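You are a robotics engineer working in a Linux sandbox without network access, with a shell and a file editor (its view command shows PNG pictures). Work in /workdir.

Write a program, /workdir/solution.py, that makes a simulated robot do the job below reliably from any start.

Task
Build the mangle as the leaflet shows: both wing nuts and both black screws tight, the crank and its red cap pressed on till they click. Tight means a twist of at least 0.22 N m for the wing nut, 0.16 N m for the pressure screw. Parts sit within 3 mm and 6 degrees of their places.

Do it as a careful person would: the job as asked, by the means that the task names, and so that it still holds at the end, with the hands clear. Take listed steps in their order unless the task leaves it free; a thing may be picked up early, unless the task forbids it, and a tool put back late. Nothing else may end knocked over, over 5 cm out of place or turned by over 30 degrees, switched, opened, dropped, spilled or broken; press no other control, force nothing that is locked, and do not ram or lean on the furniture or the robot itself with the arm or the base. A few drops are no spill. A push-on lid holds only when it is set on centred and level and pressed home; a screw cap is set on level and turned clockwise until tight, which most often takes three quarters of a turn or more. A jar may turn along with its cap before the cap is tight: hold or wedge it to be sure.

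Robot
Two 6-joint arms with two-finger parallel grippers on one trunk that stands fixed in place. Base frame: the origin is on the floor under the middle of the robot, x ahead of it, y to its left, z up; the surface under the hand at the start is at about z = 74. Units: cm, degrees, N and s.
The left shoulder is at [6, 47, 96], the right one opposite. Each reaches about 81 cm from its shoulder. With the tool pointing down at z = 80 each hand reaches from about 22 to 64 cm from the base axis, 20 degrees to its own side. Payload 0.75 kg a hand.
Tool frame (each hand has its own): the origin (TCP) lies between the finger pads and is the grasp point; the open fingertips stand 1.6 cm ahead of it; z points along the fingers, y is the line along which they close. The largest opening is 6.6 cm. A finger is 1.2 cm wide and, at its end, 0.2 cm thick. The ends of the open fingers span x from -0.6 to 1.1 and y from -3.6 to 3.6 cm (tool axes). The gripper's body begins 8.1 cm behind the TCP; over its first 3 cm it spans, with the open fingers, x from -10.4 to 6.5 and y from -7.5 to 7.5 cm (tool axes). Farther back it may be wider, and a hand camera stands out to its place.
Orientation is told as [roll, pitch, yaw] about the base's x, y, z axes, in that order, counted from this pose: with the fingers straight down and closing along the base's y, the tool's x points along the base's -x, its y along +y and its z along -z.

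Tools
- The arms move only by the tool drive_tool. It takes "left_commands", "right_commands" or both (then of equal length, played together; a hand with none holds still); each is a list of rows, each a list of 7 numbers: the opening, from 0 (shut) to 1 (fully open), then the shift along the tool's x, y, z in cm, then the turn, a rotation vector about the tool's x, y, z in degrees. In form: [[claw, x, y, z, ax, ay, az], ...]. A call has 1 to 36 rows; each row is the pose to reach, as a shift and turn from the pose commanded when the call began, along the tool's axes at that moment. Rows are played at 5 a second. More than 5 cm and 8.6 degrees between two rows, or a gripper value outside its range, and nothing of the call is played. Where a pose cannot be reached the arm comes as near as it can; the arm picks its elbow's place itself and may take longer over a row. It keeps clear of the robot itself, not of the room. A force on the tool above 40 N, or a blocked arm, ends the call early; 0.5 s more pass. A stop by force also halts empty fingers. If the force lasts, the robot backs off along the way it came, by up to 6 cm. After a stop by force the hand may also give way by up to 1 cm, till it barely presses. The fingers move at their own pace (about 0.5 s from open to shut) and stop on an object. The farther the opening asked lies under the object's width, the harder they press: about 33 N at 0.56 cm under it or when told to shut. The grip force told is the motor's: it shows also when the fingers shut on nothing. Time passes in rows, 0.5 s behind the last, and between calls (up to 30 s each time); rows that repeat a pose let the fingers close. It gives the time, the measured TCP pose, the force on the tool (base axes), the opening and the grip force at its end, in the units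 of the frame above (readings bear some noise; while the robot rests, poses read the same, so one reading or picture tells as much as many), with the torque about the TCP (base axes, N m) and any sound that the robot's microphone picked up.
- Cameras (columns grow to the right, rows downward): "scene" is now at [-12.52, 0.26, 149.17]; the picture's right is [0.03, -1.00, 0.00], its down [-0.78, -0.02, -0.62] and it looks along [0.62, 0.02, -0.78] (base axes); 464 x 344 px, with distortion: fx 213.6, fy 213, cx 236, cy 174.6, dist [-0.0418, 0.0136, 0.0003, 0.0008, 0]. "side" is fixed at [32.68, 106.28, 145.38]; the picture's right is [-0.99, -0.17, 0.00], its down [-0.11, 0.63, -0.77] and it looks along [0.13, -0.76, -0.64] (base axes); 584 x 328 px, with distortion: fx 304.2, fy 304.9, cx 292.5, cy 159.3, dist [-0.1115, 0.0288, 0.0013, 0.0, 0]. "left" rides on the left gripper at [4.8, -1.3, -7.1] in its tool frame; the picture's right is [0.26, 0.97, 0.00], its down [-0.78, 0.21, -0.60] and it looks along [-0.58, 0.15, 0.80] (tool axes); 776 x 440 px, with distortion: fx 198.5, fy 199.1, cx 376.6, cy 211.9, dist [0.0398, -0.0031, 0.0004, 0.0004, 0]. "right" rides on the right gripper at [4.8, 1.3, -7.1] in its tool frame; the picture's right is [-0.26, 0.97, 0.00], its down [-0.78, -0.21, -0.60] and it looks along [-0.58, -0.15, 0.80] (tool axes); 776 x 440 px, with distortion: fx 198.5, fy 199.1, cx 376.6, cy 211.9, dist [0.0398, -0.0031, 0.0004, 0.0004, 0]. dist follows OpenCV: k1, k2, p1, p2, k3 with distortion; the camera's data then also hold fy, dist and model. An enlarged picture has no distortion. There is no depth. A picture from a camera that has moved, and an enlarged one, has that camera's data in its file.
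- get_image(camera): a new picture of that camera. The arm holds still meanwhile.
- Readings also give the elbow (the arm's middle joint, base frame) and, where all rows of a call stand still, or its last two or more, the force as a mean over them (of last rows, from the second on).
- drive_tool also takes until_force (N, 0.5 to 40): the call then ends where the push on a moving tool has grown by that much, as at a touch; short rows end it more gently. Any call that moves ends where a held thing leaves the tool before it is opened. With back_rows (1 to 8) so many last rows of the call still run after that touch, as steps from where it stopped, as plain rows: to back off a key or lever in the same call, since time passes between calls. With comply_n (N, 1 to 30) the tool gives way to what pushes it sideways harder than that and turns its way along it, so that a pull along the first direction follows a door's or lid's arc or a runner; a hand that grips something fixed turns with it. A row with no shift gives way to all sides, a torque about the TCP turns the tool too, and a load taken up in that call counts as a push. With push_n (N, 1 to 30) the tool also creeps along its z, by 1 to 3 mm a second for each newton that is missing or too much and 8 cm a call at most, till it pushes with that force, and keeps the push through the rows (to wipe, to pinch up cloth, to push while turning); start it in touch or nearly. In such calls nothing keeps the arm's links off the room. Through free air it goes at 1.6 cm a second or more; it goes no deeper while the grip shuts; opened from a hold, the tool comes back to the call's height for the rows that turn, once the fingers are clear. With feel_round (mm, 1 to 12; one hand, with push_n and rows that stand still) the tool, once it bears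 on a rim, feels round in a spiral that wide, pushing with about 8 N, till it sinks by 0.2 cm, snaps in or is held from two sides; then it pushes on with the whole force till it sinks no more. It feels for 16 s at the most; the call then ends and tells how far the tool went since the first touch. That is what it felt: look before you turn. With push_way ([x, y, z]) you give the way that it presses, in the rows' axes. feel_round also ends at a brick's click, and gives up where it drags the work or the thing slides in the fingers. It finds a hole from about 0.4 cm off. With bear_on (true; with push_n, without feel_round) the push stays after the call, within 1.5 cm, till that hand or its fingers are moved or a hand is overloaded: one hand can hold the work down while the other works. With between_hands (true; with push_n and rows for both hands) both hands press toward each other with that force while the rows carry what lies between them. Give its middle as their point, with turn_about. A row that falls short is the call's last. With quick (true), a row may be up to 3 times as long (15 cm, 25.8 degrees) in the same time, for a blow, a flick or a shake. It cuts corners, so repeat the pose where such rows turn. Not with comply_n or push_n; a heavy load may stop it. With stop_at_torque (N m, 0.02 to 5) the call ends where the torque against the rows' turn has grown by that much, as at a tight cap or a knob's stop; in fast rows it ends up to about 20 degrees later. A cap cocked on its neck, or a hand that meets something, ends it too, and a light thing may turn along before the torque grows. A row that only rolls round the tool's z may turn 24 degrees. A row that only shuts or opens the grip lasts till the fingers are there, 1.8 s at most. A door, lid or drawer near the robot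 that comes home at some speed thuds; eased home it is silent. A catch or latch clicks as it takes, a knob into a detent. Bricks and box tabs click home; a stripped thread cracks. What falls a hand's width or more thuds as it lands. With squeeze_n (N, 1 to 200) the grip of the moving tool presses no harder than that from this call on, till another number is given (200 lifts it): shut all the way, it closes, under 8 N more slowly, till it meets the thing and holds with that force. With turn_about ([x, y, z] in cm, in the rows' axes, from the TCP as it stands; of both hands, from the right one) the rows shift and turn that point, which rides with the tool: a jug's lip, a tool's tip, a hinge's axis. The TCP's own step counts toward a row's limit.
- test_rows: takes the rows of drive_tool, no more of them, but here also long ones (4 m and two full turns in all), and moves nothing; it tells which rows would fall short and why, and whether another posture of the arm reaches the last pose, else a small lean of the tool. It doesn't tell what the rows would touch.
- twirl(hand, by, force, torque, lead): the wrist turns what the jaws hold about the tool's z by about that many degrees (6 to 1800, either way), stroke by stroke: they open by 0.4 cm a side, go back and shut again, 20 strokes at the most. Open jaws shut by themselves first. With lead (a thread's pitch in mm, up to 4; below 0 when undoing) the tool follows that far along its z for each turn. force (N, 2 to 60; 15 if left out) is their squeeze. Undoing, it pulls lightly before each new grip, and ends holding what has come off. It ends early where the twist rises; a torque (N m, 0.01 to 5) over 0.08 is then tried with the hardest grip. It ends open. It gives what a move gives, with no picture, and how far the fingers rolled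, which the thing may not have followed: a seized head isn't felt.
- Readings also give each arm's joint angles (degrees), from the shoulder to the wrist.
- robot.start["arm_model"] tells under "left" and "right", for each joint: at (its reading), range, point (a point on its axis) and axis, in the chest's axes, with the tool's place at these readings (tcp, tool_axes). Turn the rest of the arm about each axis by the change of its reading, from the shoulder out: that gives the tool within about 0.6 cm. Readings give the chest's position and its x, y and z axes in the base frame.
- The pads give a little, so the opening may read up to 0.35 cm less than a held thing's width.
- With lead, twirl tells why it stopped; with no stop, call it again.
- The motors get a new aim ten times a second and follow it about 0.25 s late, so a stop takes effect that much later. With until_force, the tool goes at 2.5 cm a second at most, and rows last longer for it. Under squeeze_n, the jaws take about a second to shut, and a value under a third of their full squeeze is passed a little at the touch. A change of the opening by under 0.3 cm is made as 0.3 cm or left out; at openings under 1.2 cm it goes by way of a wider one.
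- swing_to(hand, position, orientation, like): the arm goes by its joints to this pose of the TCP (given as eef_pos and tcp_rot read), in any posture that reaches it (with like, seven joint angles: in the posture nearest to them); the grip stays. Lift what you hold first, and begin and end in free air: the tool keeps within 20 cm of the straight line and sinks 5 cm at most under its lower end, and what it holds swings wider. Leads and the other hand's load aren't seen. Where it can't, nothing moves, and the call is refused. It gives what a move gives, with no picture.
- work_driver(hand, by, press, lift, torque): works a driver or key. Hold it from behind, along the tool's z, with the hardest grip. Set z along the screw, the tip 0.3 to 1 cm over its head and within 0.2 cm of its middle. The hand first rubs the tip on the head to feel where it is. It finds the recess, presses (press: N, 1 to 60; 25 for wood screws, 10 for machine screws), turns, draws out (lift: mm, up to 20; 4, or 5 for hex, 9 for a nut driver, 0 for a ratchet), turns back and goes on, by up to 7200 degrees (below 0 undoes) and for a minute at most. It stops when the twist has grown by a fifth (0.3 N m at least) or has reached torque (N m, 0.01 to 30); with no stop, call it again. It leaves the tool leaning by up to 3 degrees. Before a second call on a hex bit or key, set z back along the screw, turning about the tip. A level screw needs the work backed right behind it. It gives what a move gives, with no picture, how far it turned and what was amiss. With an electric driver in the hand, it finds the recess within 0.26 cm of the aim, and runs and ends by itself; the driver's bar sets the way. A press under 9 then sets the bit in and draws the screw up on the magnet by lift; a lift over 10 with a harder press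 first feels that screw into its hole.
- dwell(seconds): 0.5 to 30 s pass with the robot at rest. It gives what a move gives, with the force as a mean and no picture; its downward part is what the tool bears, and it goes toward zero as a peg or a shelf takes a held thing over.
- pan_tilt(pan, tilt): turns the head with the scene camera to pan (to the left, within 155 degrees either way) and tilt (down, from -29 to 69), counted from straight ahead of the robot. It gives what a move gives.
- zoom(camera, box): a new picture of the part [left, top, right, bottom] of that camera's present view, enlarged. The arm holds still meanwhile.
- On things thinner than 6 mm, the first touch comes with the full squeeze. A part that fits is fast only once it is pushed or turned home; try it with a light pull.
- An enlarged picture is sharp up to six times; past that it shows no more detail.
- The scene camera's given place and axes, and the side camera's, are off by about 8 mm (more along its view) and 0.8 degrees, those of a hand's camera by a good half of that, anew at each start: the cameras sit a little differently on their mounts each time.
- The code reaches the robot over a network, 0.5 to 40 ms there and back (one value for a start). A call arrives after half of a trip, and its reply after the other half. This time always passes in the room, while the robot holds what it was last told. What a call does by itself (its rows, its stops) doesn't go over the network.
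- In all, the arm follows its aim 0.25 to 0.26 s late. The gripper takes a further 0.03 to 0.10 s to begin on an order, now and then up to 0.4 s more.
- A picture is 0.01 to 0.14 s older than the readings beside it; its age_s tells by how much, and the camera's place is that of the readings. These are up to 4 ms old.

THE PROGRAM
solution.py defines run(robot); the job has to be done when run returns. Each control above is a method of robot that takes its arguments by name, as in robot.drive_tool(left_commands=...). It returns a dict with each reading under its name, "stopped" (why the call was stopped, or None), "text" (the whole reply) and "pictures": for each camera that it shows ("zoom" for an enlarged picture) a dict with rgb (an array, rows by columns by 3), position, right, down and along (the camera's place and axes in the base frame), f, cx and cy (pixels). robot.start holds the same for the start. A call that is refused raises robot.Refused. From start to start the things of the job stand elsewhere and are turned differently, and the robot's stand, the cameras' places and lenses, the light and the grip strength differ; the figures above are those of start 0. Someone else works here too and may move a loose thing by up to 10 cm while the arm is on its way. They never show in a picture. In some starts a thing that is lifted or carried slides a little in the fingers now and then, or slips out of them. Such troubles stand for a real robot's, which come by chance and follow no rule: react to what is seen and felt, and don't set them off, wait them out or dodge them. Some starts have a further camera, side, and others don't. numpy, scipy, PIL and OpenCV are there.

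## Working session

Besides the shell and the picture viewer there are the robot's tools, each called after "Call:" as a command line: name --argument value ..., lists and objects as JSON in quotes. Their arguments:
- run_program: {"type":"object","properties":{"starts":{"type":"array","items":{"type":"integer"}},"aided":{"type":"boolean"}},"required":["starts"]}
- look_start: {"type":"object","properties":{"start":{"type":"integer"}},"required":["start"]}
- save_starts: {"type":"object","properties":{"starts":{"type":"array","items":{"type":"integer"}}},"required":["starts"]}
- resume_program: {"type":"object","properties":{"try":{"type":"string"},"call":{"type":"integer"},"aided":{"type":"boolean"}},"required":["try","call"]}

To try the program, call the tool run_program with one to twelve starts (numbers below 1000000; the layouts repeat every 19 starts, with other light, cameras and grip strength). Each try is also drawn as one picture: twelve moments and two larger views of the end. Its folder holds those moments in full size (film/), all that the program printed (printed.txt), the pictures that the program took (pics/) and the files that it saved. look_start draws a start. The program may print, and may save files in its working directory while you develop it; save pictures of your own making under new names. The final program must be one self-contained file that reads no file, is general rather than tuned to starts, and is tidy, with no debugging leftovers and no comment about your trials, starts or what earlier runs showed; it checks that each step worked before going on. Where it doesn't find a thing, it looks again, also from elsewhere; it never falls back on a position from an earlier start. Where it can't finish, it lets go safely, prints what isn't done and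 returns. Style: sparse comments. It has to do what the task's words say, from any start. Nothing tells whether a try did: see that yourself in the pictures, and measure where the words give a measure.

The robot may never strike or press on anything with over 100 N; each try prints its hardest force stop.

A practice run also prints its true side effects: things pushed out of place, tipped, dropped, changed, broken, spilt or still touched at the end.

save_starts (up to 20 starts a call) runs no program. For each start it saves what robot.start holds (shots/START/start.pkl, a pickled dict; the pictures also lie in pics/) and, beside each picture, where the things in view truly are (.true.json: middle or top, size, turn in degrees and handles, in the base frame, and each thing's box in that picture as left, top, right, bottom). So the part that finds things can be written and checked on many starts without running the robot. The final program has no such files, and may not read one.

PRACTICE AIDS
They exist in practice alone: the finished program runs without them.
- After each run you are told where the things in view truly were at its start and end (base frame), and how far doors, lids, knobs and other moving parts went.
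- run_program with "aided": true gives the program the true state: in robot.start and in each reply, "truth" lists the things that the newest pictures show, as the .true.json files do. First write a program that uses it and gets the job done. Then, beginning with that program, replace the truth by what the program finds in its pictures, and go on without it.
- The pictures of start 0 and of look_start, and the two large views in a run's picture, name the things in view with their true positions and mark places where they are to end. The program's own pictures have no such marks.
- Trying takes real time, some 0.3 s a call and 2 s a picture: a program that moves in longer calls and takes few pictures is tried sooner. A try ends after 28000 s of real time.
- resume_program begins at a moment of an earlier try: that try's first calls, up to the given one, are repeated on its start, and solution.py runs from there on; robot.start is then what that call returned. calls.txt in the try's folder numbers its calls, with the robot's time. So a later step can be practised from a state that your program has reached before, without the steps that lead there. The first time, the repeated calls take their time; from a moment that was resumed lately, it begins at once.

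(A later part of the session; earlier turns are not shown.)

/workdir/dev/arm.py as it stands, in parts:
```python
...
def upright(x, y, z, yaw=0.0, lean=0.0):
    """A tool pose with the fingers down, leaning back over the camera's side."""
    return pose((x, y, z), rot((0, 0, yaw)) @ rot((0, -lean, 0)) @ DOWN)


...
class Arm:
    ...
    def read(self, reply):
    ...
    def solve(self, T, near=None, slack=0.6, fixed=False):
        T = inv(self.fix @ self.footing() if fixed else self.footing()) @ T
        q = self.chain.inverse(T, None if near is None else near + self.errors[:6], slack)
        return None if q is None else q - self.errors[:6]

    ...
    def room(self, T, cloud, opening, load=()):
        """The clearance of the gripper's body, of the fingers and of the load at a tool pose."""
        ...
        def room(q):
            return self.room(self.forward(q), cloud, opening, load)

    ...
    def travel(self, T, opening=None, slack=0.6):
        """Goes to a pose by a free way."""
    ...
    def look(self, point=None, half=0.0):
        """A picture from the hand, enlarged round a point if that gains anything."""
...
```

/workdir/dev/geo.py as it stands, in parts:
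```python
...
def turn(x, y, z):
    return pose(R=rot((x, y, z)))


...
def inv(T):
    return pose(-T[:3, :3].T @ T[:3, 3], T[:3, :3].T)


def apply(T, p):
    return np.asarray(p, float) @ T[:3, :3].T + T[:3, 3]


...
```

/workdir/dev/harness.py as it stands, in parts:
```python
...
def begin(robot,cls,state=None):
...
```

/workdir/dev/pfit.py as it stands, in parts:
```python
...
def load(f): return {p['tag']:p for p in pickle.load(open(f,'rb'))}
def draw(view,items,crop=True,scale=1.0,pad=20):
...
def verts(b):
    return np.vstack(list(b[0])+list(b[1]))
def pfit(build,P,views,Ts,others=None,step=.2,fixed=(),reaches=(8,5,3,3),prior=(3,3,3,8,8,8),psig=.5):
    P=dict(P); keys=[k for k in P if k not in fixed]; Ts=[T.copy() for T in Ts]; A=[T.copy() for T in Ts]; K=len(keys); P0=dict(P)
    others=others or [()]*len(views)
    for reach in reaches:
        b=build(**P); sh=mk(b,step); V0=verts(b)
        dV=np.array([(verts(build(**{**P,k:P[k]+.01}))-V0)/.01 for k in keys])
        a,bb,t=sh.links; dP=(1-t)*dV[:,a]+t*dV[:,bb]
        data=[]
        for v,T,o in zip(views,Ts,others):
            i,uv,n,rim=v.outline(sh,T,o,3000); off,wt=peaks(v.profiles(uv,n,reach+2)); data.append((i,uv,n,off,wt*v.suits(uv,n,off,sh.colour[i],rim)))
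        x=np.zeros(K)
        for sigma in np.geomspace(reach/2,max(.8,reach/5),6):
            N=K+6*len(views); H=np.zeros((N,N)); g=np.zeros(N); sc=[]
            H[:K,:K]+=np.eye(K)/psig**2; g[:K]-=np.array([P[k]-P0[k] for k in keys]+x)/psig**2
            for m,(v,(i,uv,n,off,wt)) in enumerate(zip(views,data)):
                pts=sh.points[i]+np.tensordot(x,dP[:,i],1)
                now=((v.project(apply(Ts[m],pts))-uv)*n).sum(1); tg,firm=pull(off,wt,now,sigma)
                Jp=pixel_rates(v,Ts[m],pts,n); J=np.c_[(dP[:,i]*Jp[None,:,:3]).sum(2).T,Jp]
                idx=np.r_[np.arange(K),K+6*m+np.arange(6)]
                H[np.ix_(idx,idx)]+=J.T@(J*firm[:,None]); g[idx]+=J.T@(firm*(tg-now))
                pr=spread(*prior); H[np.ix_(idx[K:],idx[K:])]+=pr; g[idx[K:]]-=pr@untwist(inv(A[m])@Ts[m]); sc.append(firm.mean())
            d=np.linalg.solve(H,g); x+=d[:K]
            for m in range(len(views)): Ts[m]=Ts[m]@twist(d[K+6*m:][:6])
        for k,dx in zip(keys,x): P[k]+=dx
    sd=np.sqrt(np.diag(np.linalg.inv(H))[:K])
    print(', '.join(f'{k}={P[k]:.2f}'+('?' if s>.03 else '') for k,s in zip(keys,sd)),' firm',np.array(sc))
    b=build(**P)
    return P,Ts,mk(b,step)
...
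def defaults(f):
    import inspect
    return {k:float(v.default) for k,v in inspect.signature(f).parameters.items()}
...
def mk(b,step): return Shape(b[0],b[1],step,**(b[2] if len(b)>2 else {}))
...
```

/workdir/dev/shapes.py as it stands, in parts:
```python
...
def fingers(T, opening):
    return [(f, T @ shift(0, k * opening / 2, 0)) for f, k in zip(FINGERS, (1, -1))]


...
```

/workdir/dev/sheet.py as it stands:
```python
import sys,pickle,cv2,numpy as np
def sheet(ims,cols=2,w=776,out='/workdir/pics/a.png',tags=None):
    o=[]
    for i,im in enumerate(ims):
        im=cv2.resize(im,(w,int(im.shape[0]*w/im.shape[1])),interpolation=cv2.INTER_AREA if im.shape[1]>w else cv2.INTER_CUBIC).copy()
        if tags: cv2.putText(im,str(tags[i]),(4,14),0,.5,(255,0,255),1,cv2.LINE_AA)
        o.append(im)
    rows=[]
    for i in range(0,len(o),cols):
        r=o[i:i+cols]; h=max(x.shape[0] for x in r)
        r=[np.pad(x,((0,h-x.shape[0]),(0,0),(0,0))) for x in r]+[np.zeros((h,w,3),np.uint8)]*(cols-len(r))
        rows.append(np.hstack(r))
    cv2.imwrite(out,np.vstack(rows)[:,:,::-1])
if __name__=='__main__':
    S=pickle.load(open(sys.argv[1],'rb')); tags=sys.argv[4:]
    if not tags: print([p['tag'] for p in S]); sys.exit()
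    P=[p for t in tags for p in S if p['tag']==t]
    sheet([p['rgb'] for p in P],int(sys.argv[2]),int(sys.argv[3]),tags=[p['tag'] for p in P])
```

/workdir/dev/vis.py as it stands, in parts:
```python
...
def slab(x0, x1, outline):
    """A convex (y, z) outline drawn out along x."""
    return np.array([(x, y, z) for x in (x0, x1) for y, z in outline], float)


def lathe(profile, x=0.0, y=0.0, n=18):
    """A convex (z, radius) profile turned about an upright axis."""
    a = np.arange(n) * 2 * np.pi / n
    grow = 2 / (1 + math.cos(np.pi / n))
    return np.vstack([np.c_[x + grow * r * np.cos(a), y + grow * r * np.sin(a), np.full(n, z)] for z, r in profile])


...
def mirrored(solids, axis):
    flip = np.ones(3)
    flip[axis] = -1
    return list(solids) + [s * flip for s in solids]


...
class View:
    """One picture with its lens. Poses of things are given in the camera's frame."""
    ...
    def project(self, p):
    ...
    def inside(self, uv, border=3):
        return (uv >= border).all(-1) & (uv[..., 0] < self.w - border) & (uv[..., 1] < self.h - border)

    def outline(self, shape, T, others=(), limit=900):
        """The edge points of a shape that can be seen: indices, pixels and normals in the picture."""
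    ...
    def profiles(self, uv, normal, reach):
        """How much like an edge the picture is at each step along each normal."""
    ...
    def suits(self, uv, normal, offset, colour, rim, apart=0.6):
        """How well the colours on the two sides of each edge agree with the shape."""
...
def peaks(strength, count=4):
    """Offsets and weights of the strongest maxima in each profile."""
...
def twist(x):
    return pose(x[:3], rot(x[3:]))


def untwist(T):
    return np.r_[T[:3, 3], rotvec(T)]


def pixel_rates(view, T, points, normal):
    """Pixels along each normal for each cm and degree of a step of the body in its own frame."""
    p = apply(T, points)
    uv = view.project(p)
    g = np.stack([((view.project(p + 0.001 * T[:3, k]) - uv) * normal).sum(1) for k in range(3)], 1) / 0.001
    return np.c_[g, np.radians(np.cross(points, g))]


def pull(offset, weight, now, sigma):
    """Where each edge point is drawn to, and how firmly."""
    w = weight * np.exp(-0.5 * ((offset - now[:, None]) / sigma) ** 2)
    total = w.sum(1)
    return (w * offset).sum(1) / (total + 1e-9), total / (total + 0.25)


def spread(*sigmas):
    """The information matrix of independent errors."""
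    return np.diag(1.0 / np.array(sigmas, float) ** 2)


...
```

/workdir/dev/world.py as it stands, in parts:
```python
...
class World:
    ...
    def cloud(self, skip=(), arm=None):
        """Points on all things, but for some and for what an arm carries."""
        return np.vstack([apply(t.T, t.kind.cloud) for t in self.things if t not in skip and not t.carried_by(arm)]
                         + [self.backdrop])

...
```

```bash
cd /workdir/dev; grep "saved" ../runs/022_start15/log.txt; cat > ../solution.py <<'E'
import sys; sys.path.insert(0,'/workdir/dev')
from job import *
import harness,pickle
@harness.guard
def run(robot):
    J=harness.begin(robot,Job,'/workdir/runs/022_start15/state_prepare.pkl')
    arm,F=J.left,J.world.frame; out=[]
    def shot(tag,p=None,half=0):
        s=arm.look(None if p is None else apply(F.T,p),half); v=s.view
        out.append(dict(tag=tag,rgb=v.rgb,f=v.f[0],fy=v.f[1],cx=v.c[0]+.5,cy=v.c[1]+.5,dist=v.dist,position=v.told[:3,3],right=v.told[:3,0],down=v.told[:3,1],along=v.told[:3,2],X=inv(s.camera)@F.T,M=inv(arm.mount),open=arm.opening,tint=arm.tint))
    poses=[((0,-17,6),90,60,0),((0,-17,6),90,60,180),((0,-15,12),90,45,0),((-8,-17,9),70,55,0),((6,-17,9),110,55,0),((0,-12,22),90,35,0),((-14,-14,14),45,45,0),((-18,-8,20),20,35,0),((-4,-2,26),90,20,0),((0,-18,16),90,55,0),((-6,-16,19),70,60,0)]
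    for k,(p,yaw,lean,roll) in enumerate(poses):
        T=F.T@upright(*p,yaw,lean)@turn(0,0,roll)
        try:
            if arm.room(T,J.world.cloud(),OPEN).min()<1: print('tight',k); continue
            arm.travel(T,OPEN)
        except Trouble as e: print(k,e); continue
        shot(f'f{k}')
        for j,q in enumerate([(-8,-5,2),(8,-5,2),(-10.5,-3,8),(10.5,-3,8),(-10.5,0,16),(10.5,0,16),(0,5,2)]):
            uv=arm.lens.project(apply(inv(arm.T@arm.mount),apply(F.T,q)))
            if arm.lens.inside(uv,30)[0] and apply(inv(arm.T@arm.mount),apply(F.T,q))[2]>3: shot(f'z{k}_{j}',q,5)
    pickle.dump(out,open('shots.pkl','wb')); print([o['tag'] for o in out])
E
```

```text
[30 58s] === saved survey at call 30
[44 83s] === saved prepare at call 44
```

Call:
resume_program --try "022_start15" --call 44

```text
start 15: the program ran to its end; ended at 153 s after 86 calls; force stops 0; side effects: none; picture: runs/024_start15/film.png
truly, at the start (base frame, cm): mangle frame middle [56.1, 30.5, 83.8], turned -97.0 degrees; drip pan middle [57.3, -7.7, 75.0], turned -82.0 degrees; drive roller middle [52.2, 48.6, 76.8], turned -91.0 degrees; pressure roller middle [50.9, 56.3, 76.8], turned -91.0 degrees; top bar middle [34.8, 31.5, 75.3], turned -100.0 degrees; brass bearing middle [31.7, 12.6, 75.1], turned -89.0 degrees; sliding bearing middle [39.8, 15.3, 75.7], turned -93.0 degrees; coil spring middle [38.8, 0.4, 75.4], turned -88.0 degrees; spring button middle [32.9, 2.2, 74.7], turned -116.0 degrees; feed board middle [60.2, 66.1, 74.5], turned 7.0 degrees; brass bearing middle [31.6, 7.4, 75.1], turned -69.0 degrees; sliding bearing middle [39.4, 10.5, 75.7], turned -86.0 degrees; coil spring middle [43.6, 0.7, 75.4], turned -67.0 degrees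; spring button middle [34.4, -2.6, 74.7], turned -116.0 degrees; feed board middle [58.6, 79.5, 74.5], turned 2.0 degrees; wing nut middle [55.6, 7.3, 75.0], turned 5.0 degrees
truly, at the end (base frame, cm): mangle frame middle [56.1, 30.5, 83.8], turned -97.0 degrees; drip pan middle [57.3, -7.7, 75.0], turned -82.0 degrees; drive roller middle [52.2, 48.6, 76.8], turned -91.0 degrees; pressure roller middle [50.9, 56.3, 76.8], turned -91.0 degrees; top bar middle [37.6, 75.7, 75.3], turned 76.0 degrees; brass bearing middle [31.7, 12.6, 75.1], turned -89.0 degrees; sliding bearing middle [39.8, 15.3, 75.7], turned -93.0 degrees; coil spring middle [38.8, 0.4, 75.4], turned -88.0 degrees; spring button middle [32.9, 2.2, 74.7], turned -116.0 degrees; feed board middle [60.2, 66.1, 74.5], turned 7.0 degrees; brass bearing middle [31.6, 7.4, 75.1], turned -69.0 degrees; sliding bearing middle [39.4, 10.5, 75.7], turned -86.0 degrees; coil spring middle [43.6, 0.7, 75.4], turned -67.0 degrees; spring button middle [34.4, -2.6, 74.7], turned -116.0 degrees; feed board middle [58.6, 79.5, 74.5], turned 2.0 degrees; wing nut middle [55.6, 7.3, 75.0], turned 5.0 degrees
0 out of the left arm's reach
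['f1', 'z1_0', 'z1_1', 'z1_3', 'z1_6', 'f2', 'z2_0', 'z2_1', 'z2_2', 'z2_3', 'z2_4', 'z2_5', 'z2_6', 'f3', 'z3_0', 'z3_1', 'z3_2', 'z3_3', 'z3_4', 'z3_5', 'z3_6', 'f4', 'z4_0', 'z4_1', 'z4_2', 'z4_3', 'z4_4', 'z4_5', 'z4_6', 'f5', 'z5_0', 'z5_1', 'z5_2', 'z5_3', 'z5_4', 'z5_5', 'z5_6', 'f6', 'z6_0', 'z6_1', 'z6_2', 'z6_3', 'z6_4', 'z6_5', 'z6_6', 'f7', 'z7_0', 'z7_1', 'z7_2', 'z7_3', 'z7_4', 'z7_5', 'z7_6', 'f8', 'z8_2', 'z8_4', 'z8_5', 'z8_6', 'f9', 'z9_0', 'z9_1', 'z9_2', 'z9_3', 'z9_4', 'z9_5', 'z9_6', 'f10', 'z10_2', 'z10_3', 'z10_4', 'z10_5', 'z10_6']
real 81
```

```bash
cd /workdir/dev; python sheet.py ../runs/024_start15/shots.pkl 2 776 z1_0 z1_1 z4_0 z3_1 z6_0 z7_0
```

```text
(no output)
```

View /workdir/pics/a.png

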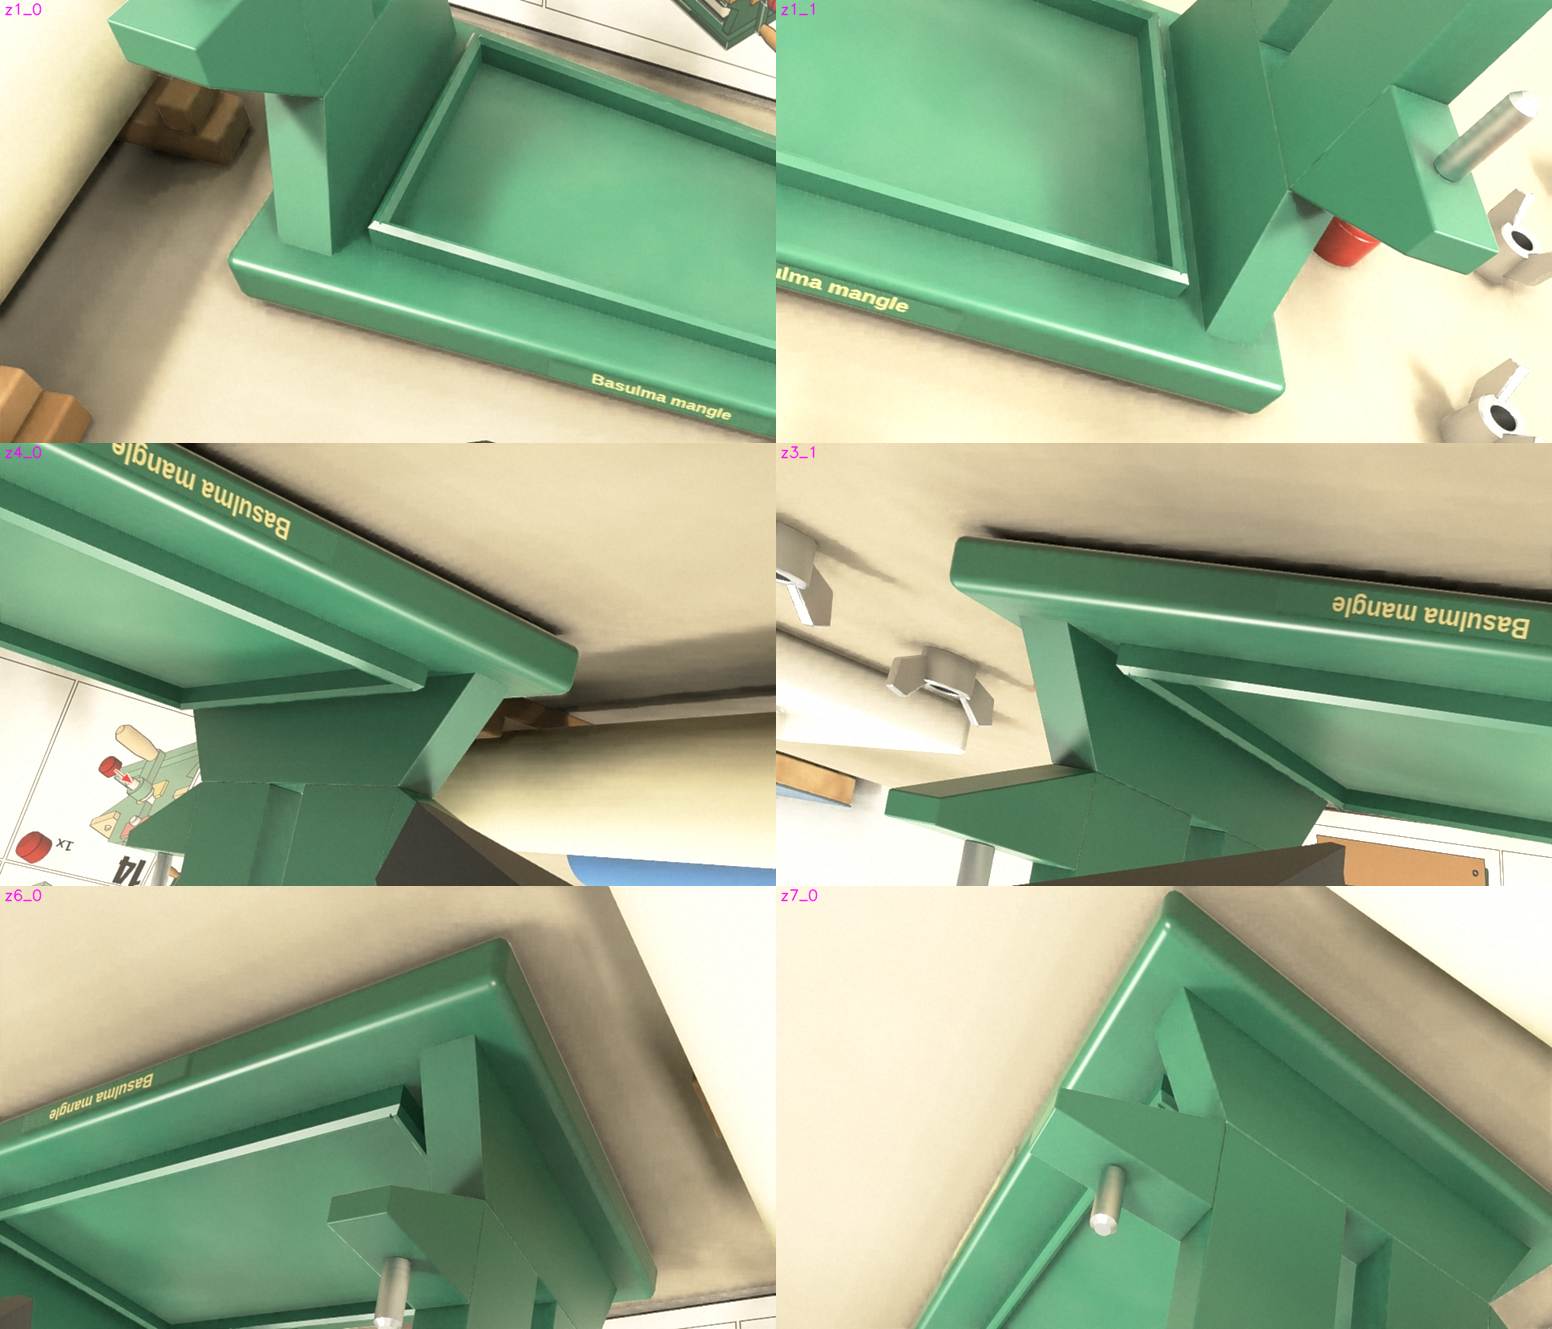

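```bash
cd /workdir/dev; cat > t22.py <<'E'
from pfit import *
S=load('/workdir/runs/024_start15/shots.pkl')
def fb(bx=12.2,by=7.5,bz=1.6,bb=.3,xo=11.2,xi=9.8,py=4.6,su=1.5,sl=.81,zt=16.4,zc1=12.4,zc0=11.6,zs=4.5,zw=4.5,zb=7.05,zb2=6.45,yb=8.6,rx=8.93,ry=5.47,rz=2.2,rt=.3,ys=3.1,zp=17.45,yp=6.8,zq=8.6,yf=6.38,rs=.38,rp=.37,rq=.3,zz=19.6,ch=.15,cp=.15,cq=.15,cb=.15,cr=.1):
    wx=(xo+xi)/2
    half=[slab(xi,xo,[(sl,zs),(py,zs),(py,zc1),(su,zc1),(sl,zc0)]),box(xi,xo,su,py,zc1,zt),slab(xi,xo,[(py,zw),(yb,zb2),(yb,zb),(py,zb)]),
          lathe([(zb,rq),(zq-cq,rq),(zq,rq-.14)],wx,yp,12)]
    wall=mirrored(half,1)+[slab(xi,xo,[(-yf,bz),(yf,bz),(py,zs),(-py,zs)]),box(rx-rt,rx,-ry+rt,ry-rt,bz,rz)]
    s=mirrored(wall,0)+mirrored([box(-rx,rx,ry-rt,ry,bz,rz)],1)+[np.vstack([box(-bx,bx,cb-by,by-cb,bb+cb,bz-cb),box(cb-bx,bx-cb,-by,by,bb+cb,bz-cb),box(cb-bx,bx-cb,cb-by,by-cb,bb,bz)])]
    for k in (1,-1): s+=[lathe([(zt,rs),(zz-ch,rs),(zz,rs-.16)],k*wx,k*ys,12),lathe([(zt,rp),(zp-cp,rp),(zp,rp-.14)],k*wx,-k*ys,12)]
    return s,[],dict(colours=['green']*(len(s)-4)+['steel']*4)
def pfit2(build,P,views,groups,Ts,rel,others,fixed,reaches,prior):
    P=dict(P); keys=[k for k in P if k not in fixed]; K=len(keys); A=[T.copy() for T in Ts]; Ts=[T.copy() for T in Ts]; P0=dict(P)
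    for reach in reaches:
        b=build(**P); sh=mk(b,.12); V0=verts(b)
        dV=np.array([(verts(build(**{**P,k:P[k]+.01}))-V0)/.01 for k in keys]); a,bb,t=sh.links; dP=(1-t)*dV[:,a]+t*dV[:,bb]
        data=[]
        for v,g,r,o in zip(views,groups,rel,others):
            i,uv,n,rim=v.outline(sh,r@Ts[g],o,3000); off,wt=peaks(v.profiles(uv,n,reach+2)); data.append((i,uv,n,off,wt*v.suits(uv,n,off,sh.colour[i],rim)*np.where(rim,1,.6)[:,None]))
        x=np.zeros(K)
        for sigma in np.geomspace(reach/2,max(1,reach/5),6):
            N=K+6*len(Ts); H=np.zeros((N,N)); g=np.zeros(N); sc=[]
            H[:K,:K]+=np.eye(K)/.25; g[:K]-=np.array([P[k]-P0[k] for k in keys]+x)/.25
            for v,m,r,(i,uv,n,off,wt) in zip(views,groups,rel,data):
                pts=sh.points[i]+np.tensordot(x,dP[:,i],1); T=r@Ts[m]
                now=((v.project(apply(T,pts))-uv)*n).sum(1); tg,firm=pull(off,wt,now,sigma)
                Jp=pixel_rates(v,T,pts,n); J=np.c_[(dP[:,i]*Jp[None,:,:3]).sum(2).T,Jp]; idx=np.r_[np.arange(K),K+6*m+np.arange(6)]
                H[np.ix_(idx,idx)]+=J.T@(J*firm[:,None]); g[idx]+=J.T@(firm*(tg-now)); sc.append(firm.mean())
            for m in range(len(Ts)):
                idx=K+6*m+np.arange(6); pr=spread(*prior); H[np.ix_(idx,idx)]+=pr; g[idx]-=pr@untwist(inv(A[m])@Ts[m])
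            d=np.linalg.solve(H,g); x+=d[:K]
            for m in range(len(Ts)): Ts[m]=Ts[m]@twist(d[K+6*m:][:6])
        for k,dx in zip(keys,x): P[k]+=dx
        print(', '.join(f'{k}={P[k]:.2f}' for k in keys),' firm',np.mean(sc).round(3))
    print(np.array([untwist(inv(a)@b) for a,b in zip(A,Ts)]))
    return P,Ts,mk(build(**P),.12)
tags=[t for t in S if t[0]=='z']; gs=sorted({t[1:].split('_')[0] for t in tags},key=int)
views=[View(S[t],S[t]['tint']) for t in tags]; groups=[gs.index(t[1:].split('_')[0]) for t in tags]
Ts=[S['f'+g]['X'] for g in gs]; rel=[S[t]['X']@inv(Ts[g]) for t,g in zip(tags,groups)]
others=[fingers(S[t]['M'],S[t]['open']) for t in tags]
P,Ts,sh=pfit2(fb,defaults(fb),views,groups,Ts,rel,others,('bx','bz','cr'),(24,16,10,6,4,4),(.3,.3,.3,.5,.5,.5))
pickle.dump((P,Ts),open('/tmp/ff.pkl','wb'))
show=sys.argv[1:]
sheet([draw(views[tags.index(t)],[(sh,rel[tags.index(t)]@Ts[groups[tags.index(t)]],others[tags.index(t)])],False) for t in show],2,776,tags=show)
E
time python t22.py z1_0 z3_1 z9_4 z9_5 z5_5 z2_3
```

```text
Traceback (most recent call last):
  File "/workdir/dev/t22.py", line 40, in <module>
    P,Ts,sh=pfit2(fb,defaults(fb),views,groups,Ts,rel,others,('bx','bz','cr'),(24,16,10,6,4,4),(.3,.3,.3,.5,.5,.5))
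            ~~~~~^^^^^^^^^^^^^^^^^^^^^^^^^^^^^^^^^^^^^^^^^^^^^^^^^^^^^^^^^^^^^^^^^^^^^^^^^^^^^^^^^^^^^^^^^^^^^^^^^^
  File "/workdir/dev/t22.py", line 18, in pfit2
    i,uv,n,rim=v.outline(sh,r@Ts[g],o,3000); off,wt=peaks(v.profiles(uv,n,reach+2)); data.append((i,uv,n,off,wt*v.suits(uv,n,off,sh.colour[i],rim)*np.where(rim,1,.6)[:,None]))
                                                          ~~~~~~~~~~^^^^^^^^^^^^^^
  File "/workdir/dev/vis.py", line 222, in profiles
    a, b, c = (cv2.remap(self.smooth, line + k * side, None, cv2.INTER_LINEAR, borderMode=cv2.BORDER_REPLICATE)
    ^^^^^^^
  File "/workdir/dev/vis.py", line 222, in <genexpr>
    a, b, c = (cv2.remap(self.smooth, line + k * side, None, cv2.INTER_LINEAR, borderMode=cv2.BORDER_REPLICATE)
               ~~~~~~~~~^^^^^^^^^^^^^^^^^^^^^^^^^^^^^^^^^^^^^^^^^^^^^^^^^^^^^^^^^^^^^^^^^^^^^^^^^^^^^^^^^^^^^^^
cv2.error: OpenCV(4.12.0) /io/opencv/modules/imgproc/src/imgwarp.cpp:1703: error: (-215:Assertion failed) !_map1.empty() in function 'remap'


real	0m2.005s
user	0m1.988s
sys	0m0.588s
```

View /workdir/pics/a.png

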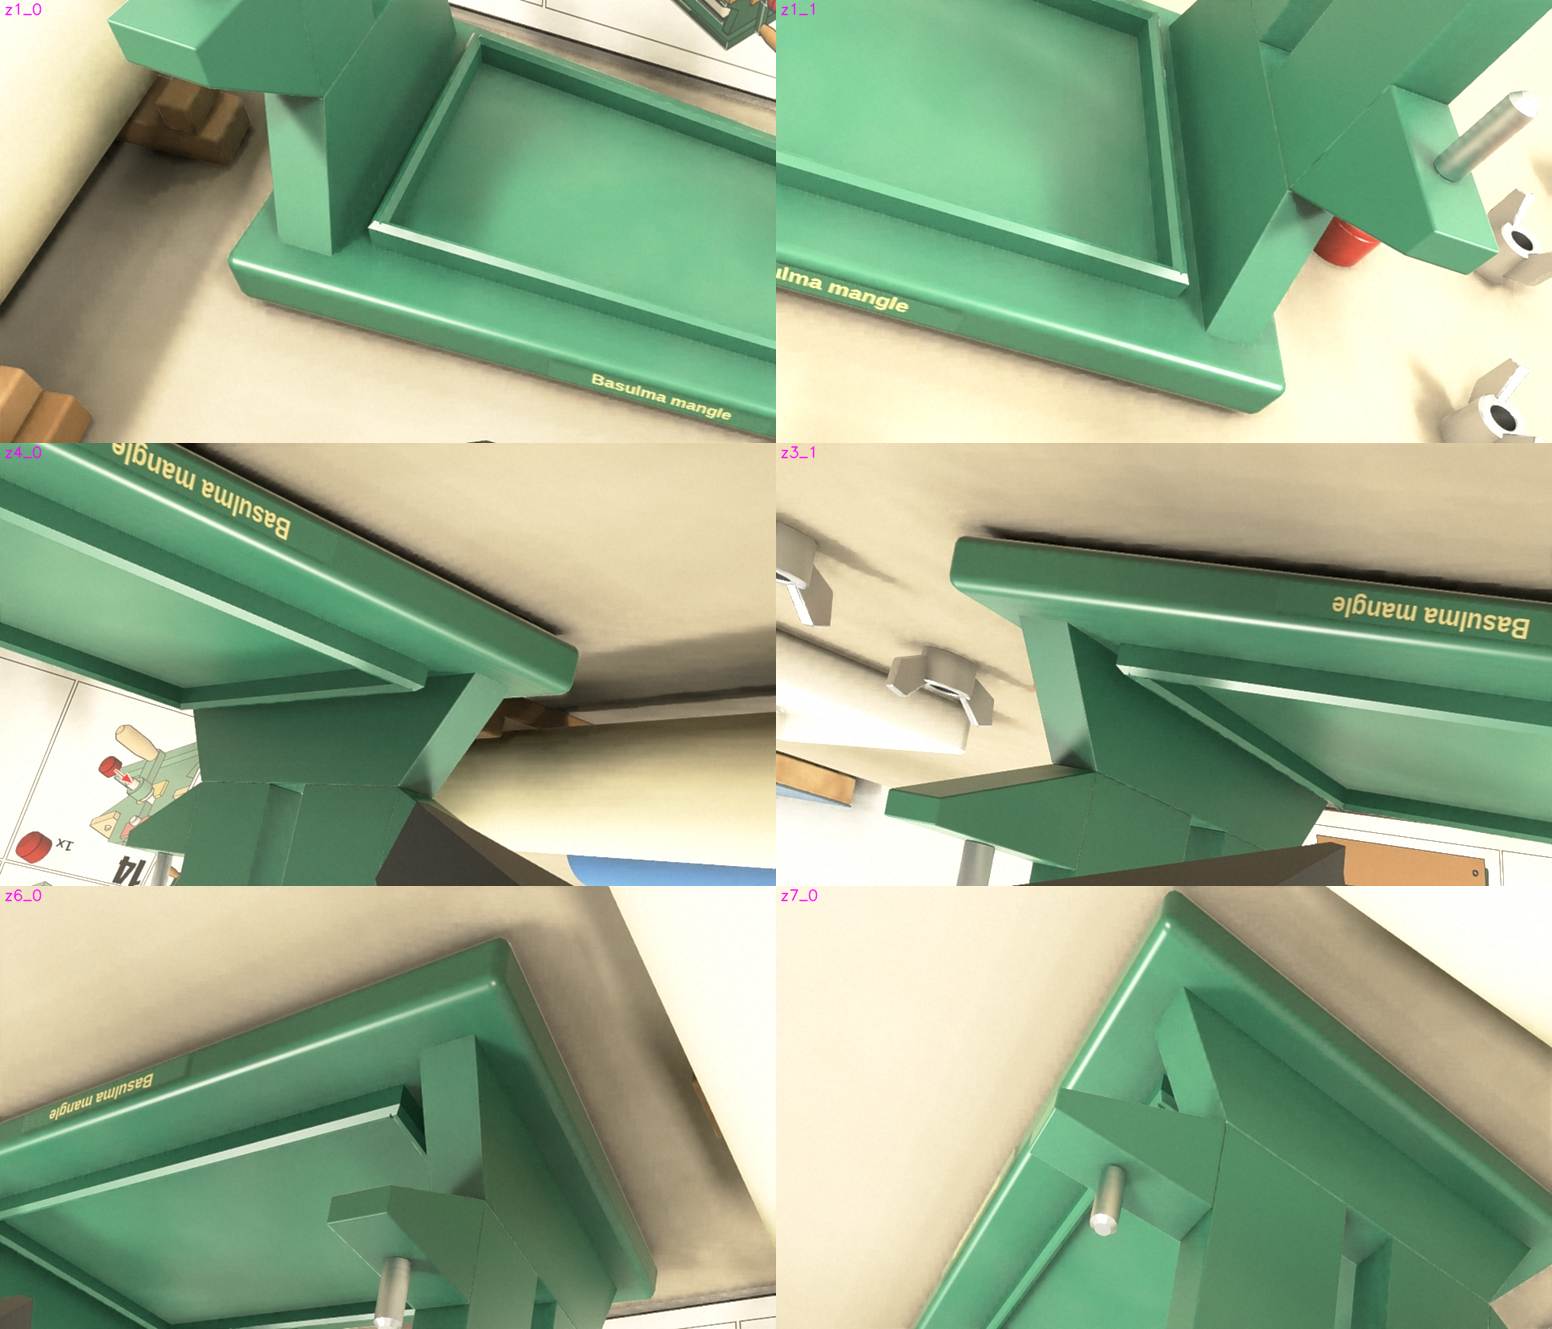

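```bash
cd /workdir/dev; sed -i "s/^tags=\[t for t in S if t\[0\]=='z'\]/tags=[t for t in S if t[0]=='z' and len(View(S[t]).outline(KINDS['frame'].shape,S[t]['X'],fingers(S[t]['M'],S[t]['open']))[0])>40]/" t22.py; time python t22.py z1_0 z3_1 z9_4 z9_5 z5_5 z2_3
```

```text
by=7.46, bb=0.48, xo=11.25, xi=9.86, py=4.62, su=1.51, sl=0.82, zt=16.72, zc1=12.75, zc0=11.96, zs=4.72, zw=4.72, zb=7.31, zb2=6.75, yb=8.63, rx=8.91, ry=5.31, rz=2.21, rt=-0.03, ys=3.10, zp=17.72, yp=6.61, zq=8.76, yf=6.37, rs=0.36, rp=0.37, rq=0.13, zz=19.64, ch=-0.05, cp=0.00, cq=0.11, cb=0.05  firm 0.615
by=7.46, bb=0.51, xo=11.24, xi=9.86, py=4.61, su=1.51, sl=0.82, zt=16.73, zc1=12.77, zc0=11.98, zs=4.72, zw=4.73, zb=7.33, zb2=6.77, yb=8.62, rx=8.96, ry=5.35, rz=2.18, rt=-0.00, ys=3.10, zp=17.65, yp=6.49, zq=8.74, yf=6.38, rs=0.37, rp=0.37, rq=0.07, zz=19.72, ch=0.03, cp=-0.05, cq=0.05, cb=0.02  firm 0.611
by=7.46, bb=0.48, xo=11.23, xi=9.85, py=4.61, su=1.50, sl=0.82, zt=16.65, zc1=12.70, zc0=11.93, zs=4.67, zw=4.69, zb=7.29, zb2=6.72, yb=8.61, rx=8.99, ry=5.35, rz=2.11, rt=-0.01, ys=3.10, zp=17.62, yp=6.47, zq=8.70, yf=6.38, rs=0.37, rp=0.37, rq=0.09, zz=19.61, ch=-0.01, cp=-0.02, cq=0.15, cb=0.05  firm 0.564
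by=7.46, bb=0.42, xo=11.23, xi=9.85, py=4.61, su=1.50, sl=0.82, zt=16.61, zc1=12.69, zc0=11.90, zs=4.64, zw=4.66, zb=7.26, zb2=6.69, yb=8.61, rx=9.03, ry=5.36, rz=2.08, rt=-0.00, ys=3.10, zp=17.60, yp=6.47, zq=8.66, yf=6.37, rs=0.38, rp=0.37, rq=0.08, zz=19.67, ch=0.08, cp=0.00, cq=0.29, cb=0.08  firm 0.515
by=7.45, bb=0.38, xo=11.23, xi=9.85, py=4.60, su=1.50, sl=0.83, zt=16.59, zc1=12.65, zc0=11.89, zs=4.63, zw=4.65, zb=7.25, zb2=6.67, yb=8.62, rx=9.04, ry=5.37, rz=2.07, rt=0.00, ys=3.11, zp=17.59, yp=6.47, zq=8.64, yf=6.35, rs=0.38, rp=0.38, rq=0.08, zz=19.60, ch=0.03, cp=0.01, cq=0.65, cb=0.10  firm 0.494
by=7.44, bb=0.36, xo=11.24, xi=9.85, py=4.61, su=1.51, sl=0.83, zt=16.58, zc1=12.67, zc0=11.89, zs=4.62, zw=4.64, zb=7.24, zb2=6.67, yb=8.62, rx=9.04, ry=5.37, rz=2.06, rt=0.00, ys=3.11, zp=17.54, yp=6.47, zq=8.64, yf=6.35, rs=0.38, rp=0.38, rq=0.09, zz=19.60, ch=0.03, cp=-0.03, cq=1.12, cb=0.11  firm 0.496
[[ 0.09 -0.25 -0.36 -0.46  0.48  0.36]
 [ 0.25 -0.17 -0.24 -0.5  -0.03 -0.19]
 [ 0.28 -0.25 -0.14  0.41  0.15  0.01]
 [ 0.12  0.08 -0.15 -0.29  0.07 -0.17]
 [ 0.09 -0.01 -0.19 -0.22  0.05 -0.15]
 [ 0.27 -0.27 -0.28 -0.46  0.11  0.1 ]
 [ 0.24 -0.25 -0.26 -0.16 -0.14  0.16]
 [-0.02  0.02 -0.25  0.05 -0.01  0.09]
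 [ 0.21 -0.18 -0.28 -0.44  0.16 -0.28]
 [ 0.09 -0.31 -0.39 -0.61  0.27 -0.05]]
real	0m11.147s
user	0m16.106s
sys	0m0.795s
```

```bash
cd /workdir/dev; python - <<'E'
s=open('t22.py').read()
s=s.replace("P,Ts,sh=pfit2(fb,defaults(fb),","Ts=pickle.load(open('/tmp/ff0.pkl','rb'))[1]\nD={**defaults(fb),'bb':.4,'zt':16.6,'zc1':12.6,'zc0':11.82,'zs':4.6,'zw':4.6,'zb':7.2,'zb2':6.62,'zp':17.65,'zq':8.75,'zz':19.65}\nP,Ts,sh=pfit2(fb,D,")
s=s.replace("('bx','bz','cr'),(24,16,10,6,4,4)","('bx','bz','cr','ch','cp','cq','rt','rq'),(8,6,5,4,4)")
open('t22.py','w').write(s)
E
cp /tmp/ff.pkl /tmp/ff0.pkl; python t22.py z1_0 z3_1 z9_4 z9_5 z5_5 z2_3 | head -5
```

```text
by=7.46, bb=0.40, xo=11.23, xi=9.85, py=4.61, su=1.50, sl=0.82, zt=16.60, zc1=12.68, zc0=11.89, zs=4.64, zw=4.66, zb=7.25, zb2=6.68, yb=8.62, rx=8.95, ry=5.48, rz=2.17, ys=3.11, zp=17.72, yp=6.82, zq=8.80, yf=6.35, rs=0.38, rp=0.37, zz=19.70, cb=0.11  firm 0.553
by=7.45, bb=0.37, xo=11.24, xi=9.85, py=4.61, su=1.50, sl=0.83, zt=16.58, zc1=12.65, zc0=11.88, zs=4.62, zw=4.65, zb=7.24, zb2=6.67, yb=8.62, rx=8.95, ry=5.48, rz=2.16, ys=3.11, zp=17.71, yp=6.83, zq=8.79, yf=6.35, rs=0.38, rp=0.37, zz=19.71, cb=0.11  firm 0.521
by=7.45, bb=0.36, xo=11.24, xi=9.85, py=4.61, su=1.51, sl=0.83, zt=16.57, zc1=12.67, zc0=11.87, zs=4.62, zw=4.65, zb=7.24, zb2=6.66, yb=8.62, rx=8.95, ry=5.48, rz=2.15, ys=3.11, zp=17.71, yp=6.83, zq=8.79, yf=6.35, rs=0.38, rp=0.37, zz=19.70, cb=0.11  firm 0.501
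by=7.44, bb=0.36, xo=11.24, xi=9.85, py=4.61, su=1.51, sl=0.83, zt=16.56, zc1=12.65, zc0=11.88, zs=4.62, zw=4.65, zb=7.23, zb2=6.66, yb=8.63, rx=8.95, ry=5.48, rz=2.15, ys=3.11, zp=17.71, yp=6.83, zq=8.79, yf=6.35, rs=0.38, rp=0.37, zz=19.70, cb=0.11  firm 0.503
by=7.44, bb=0.36, xo=11.24, xi=9.85, py=4.61, su=1.51, sl=0.83, zt=16.56, zc1=12.67, zc0=11.87, zs=4.62, zw=4.65, zb=7.23, zb2=6.66, yb=8.63, rx=8.95, ry=5.48, rz=2.15, ys=3.11, zp=17.71, yp=6.83, zq=8.79, yf=6.35, rs=0.38, rp=0.37, zz=19.70, cb=0.11  firm 0.504
```

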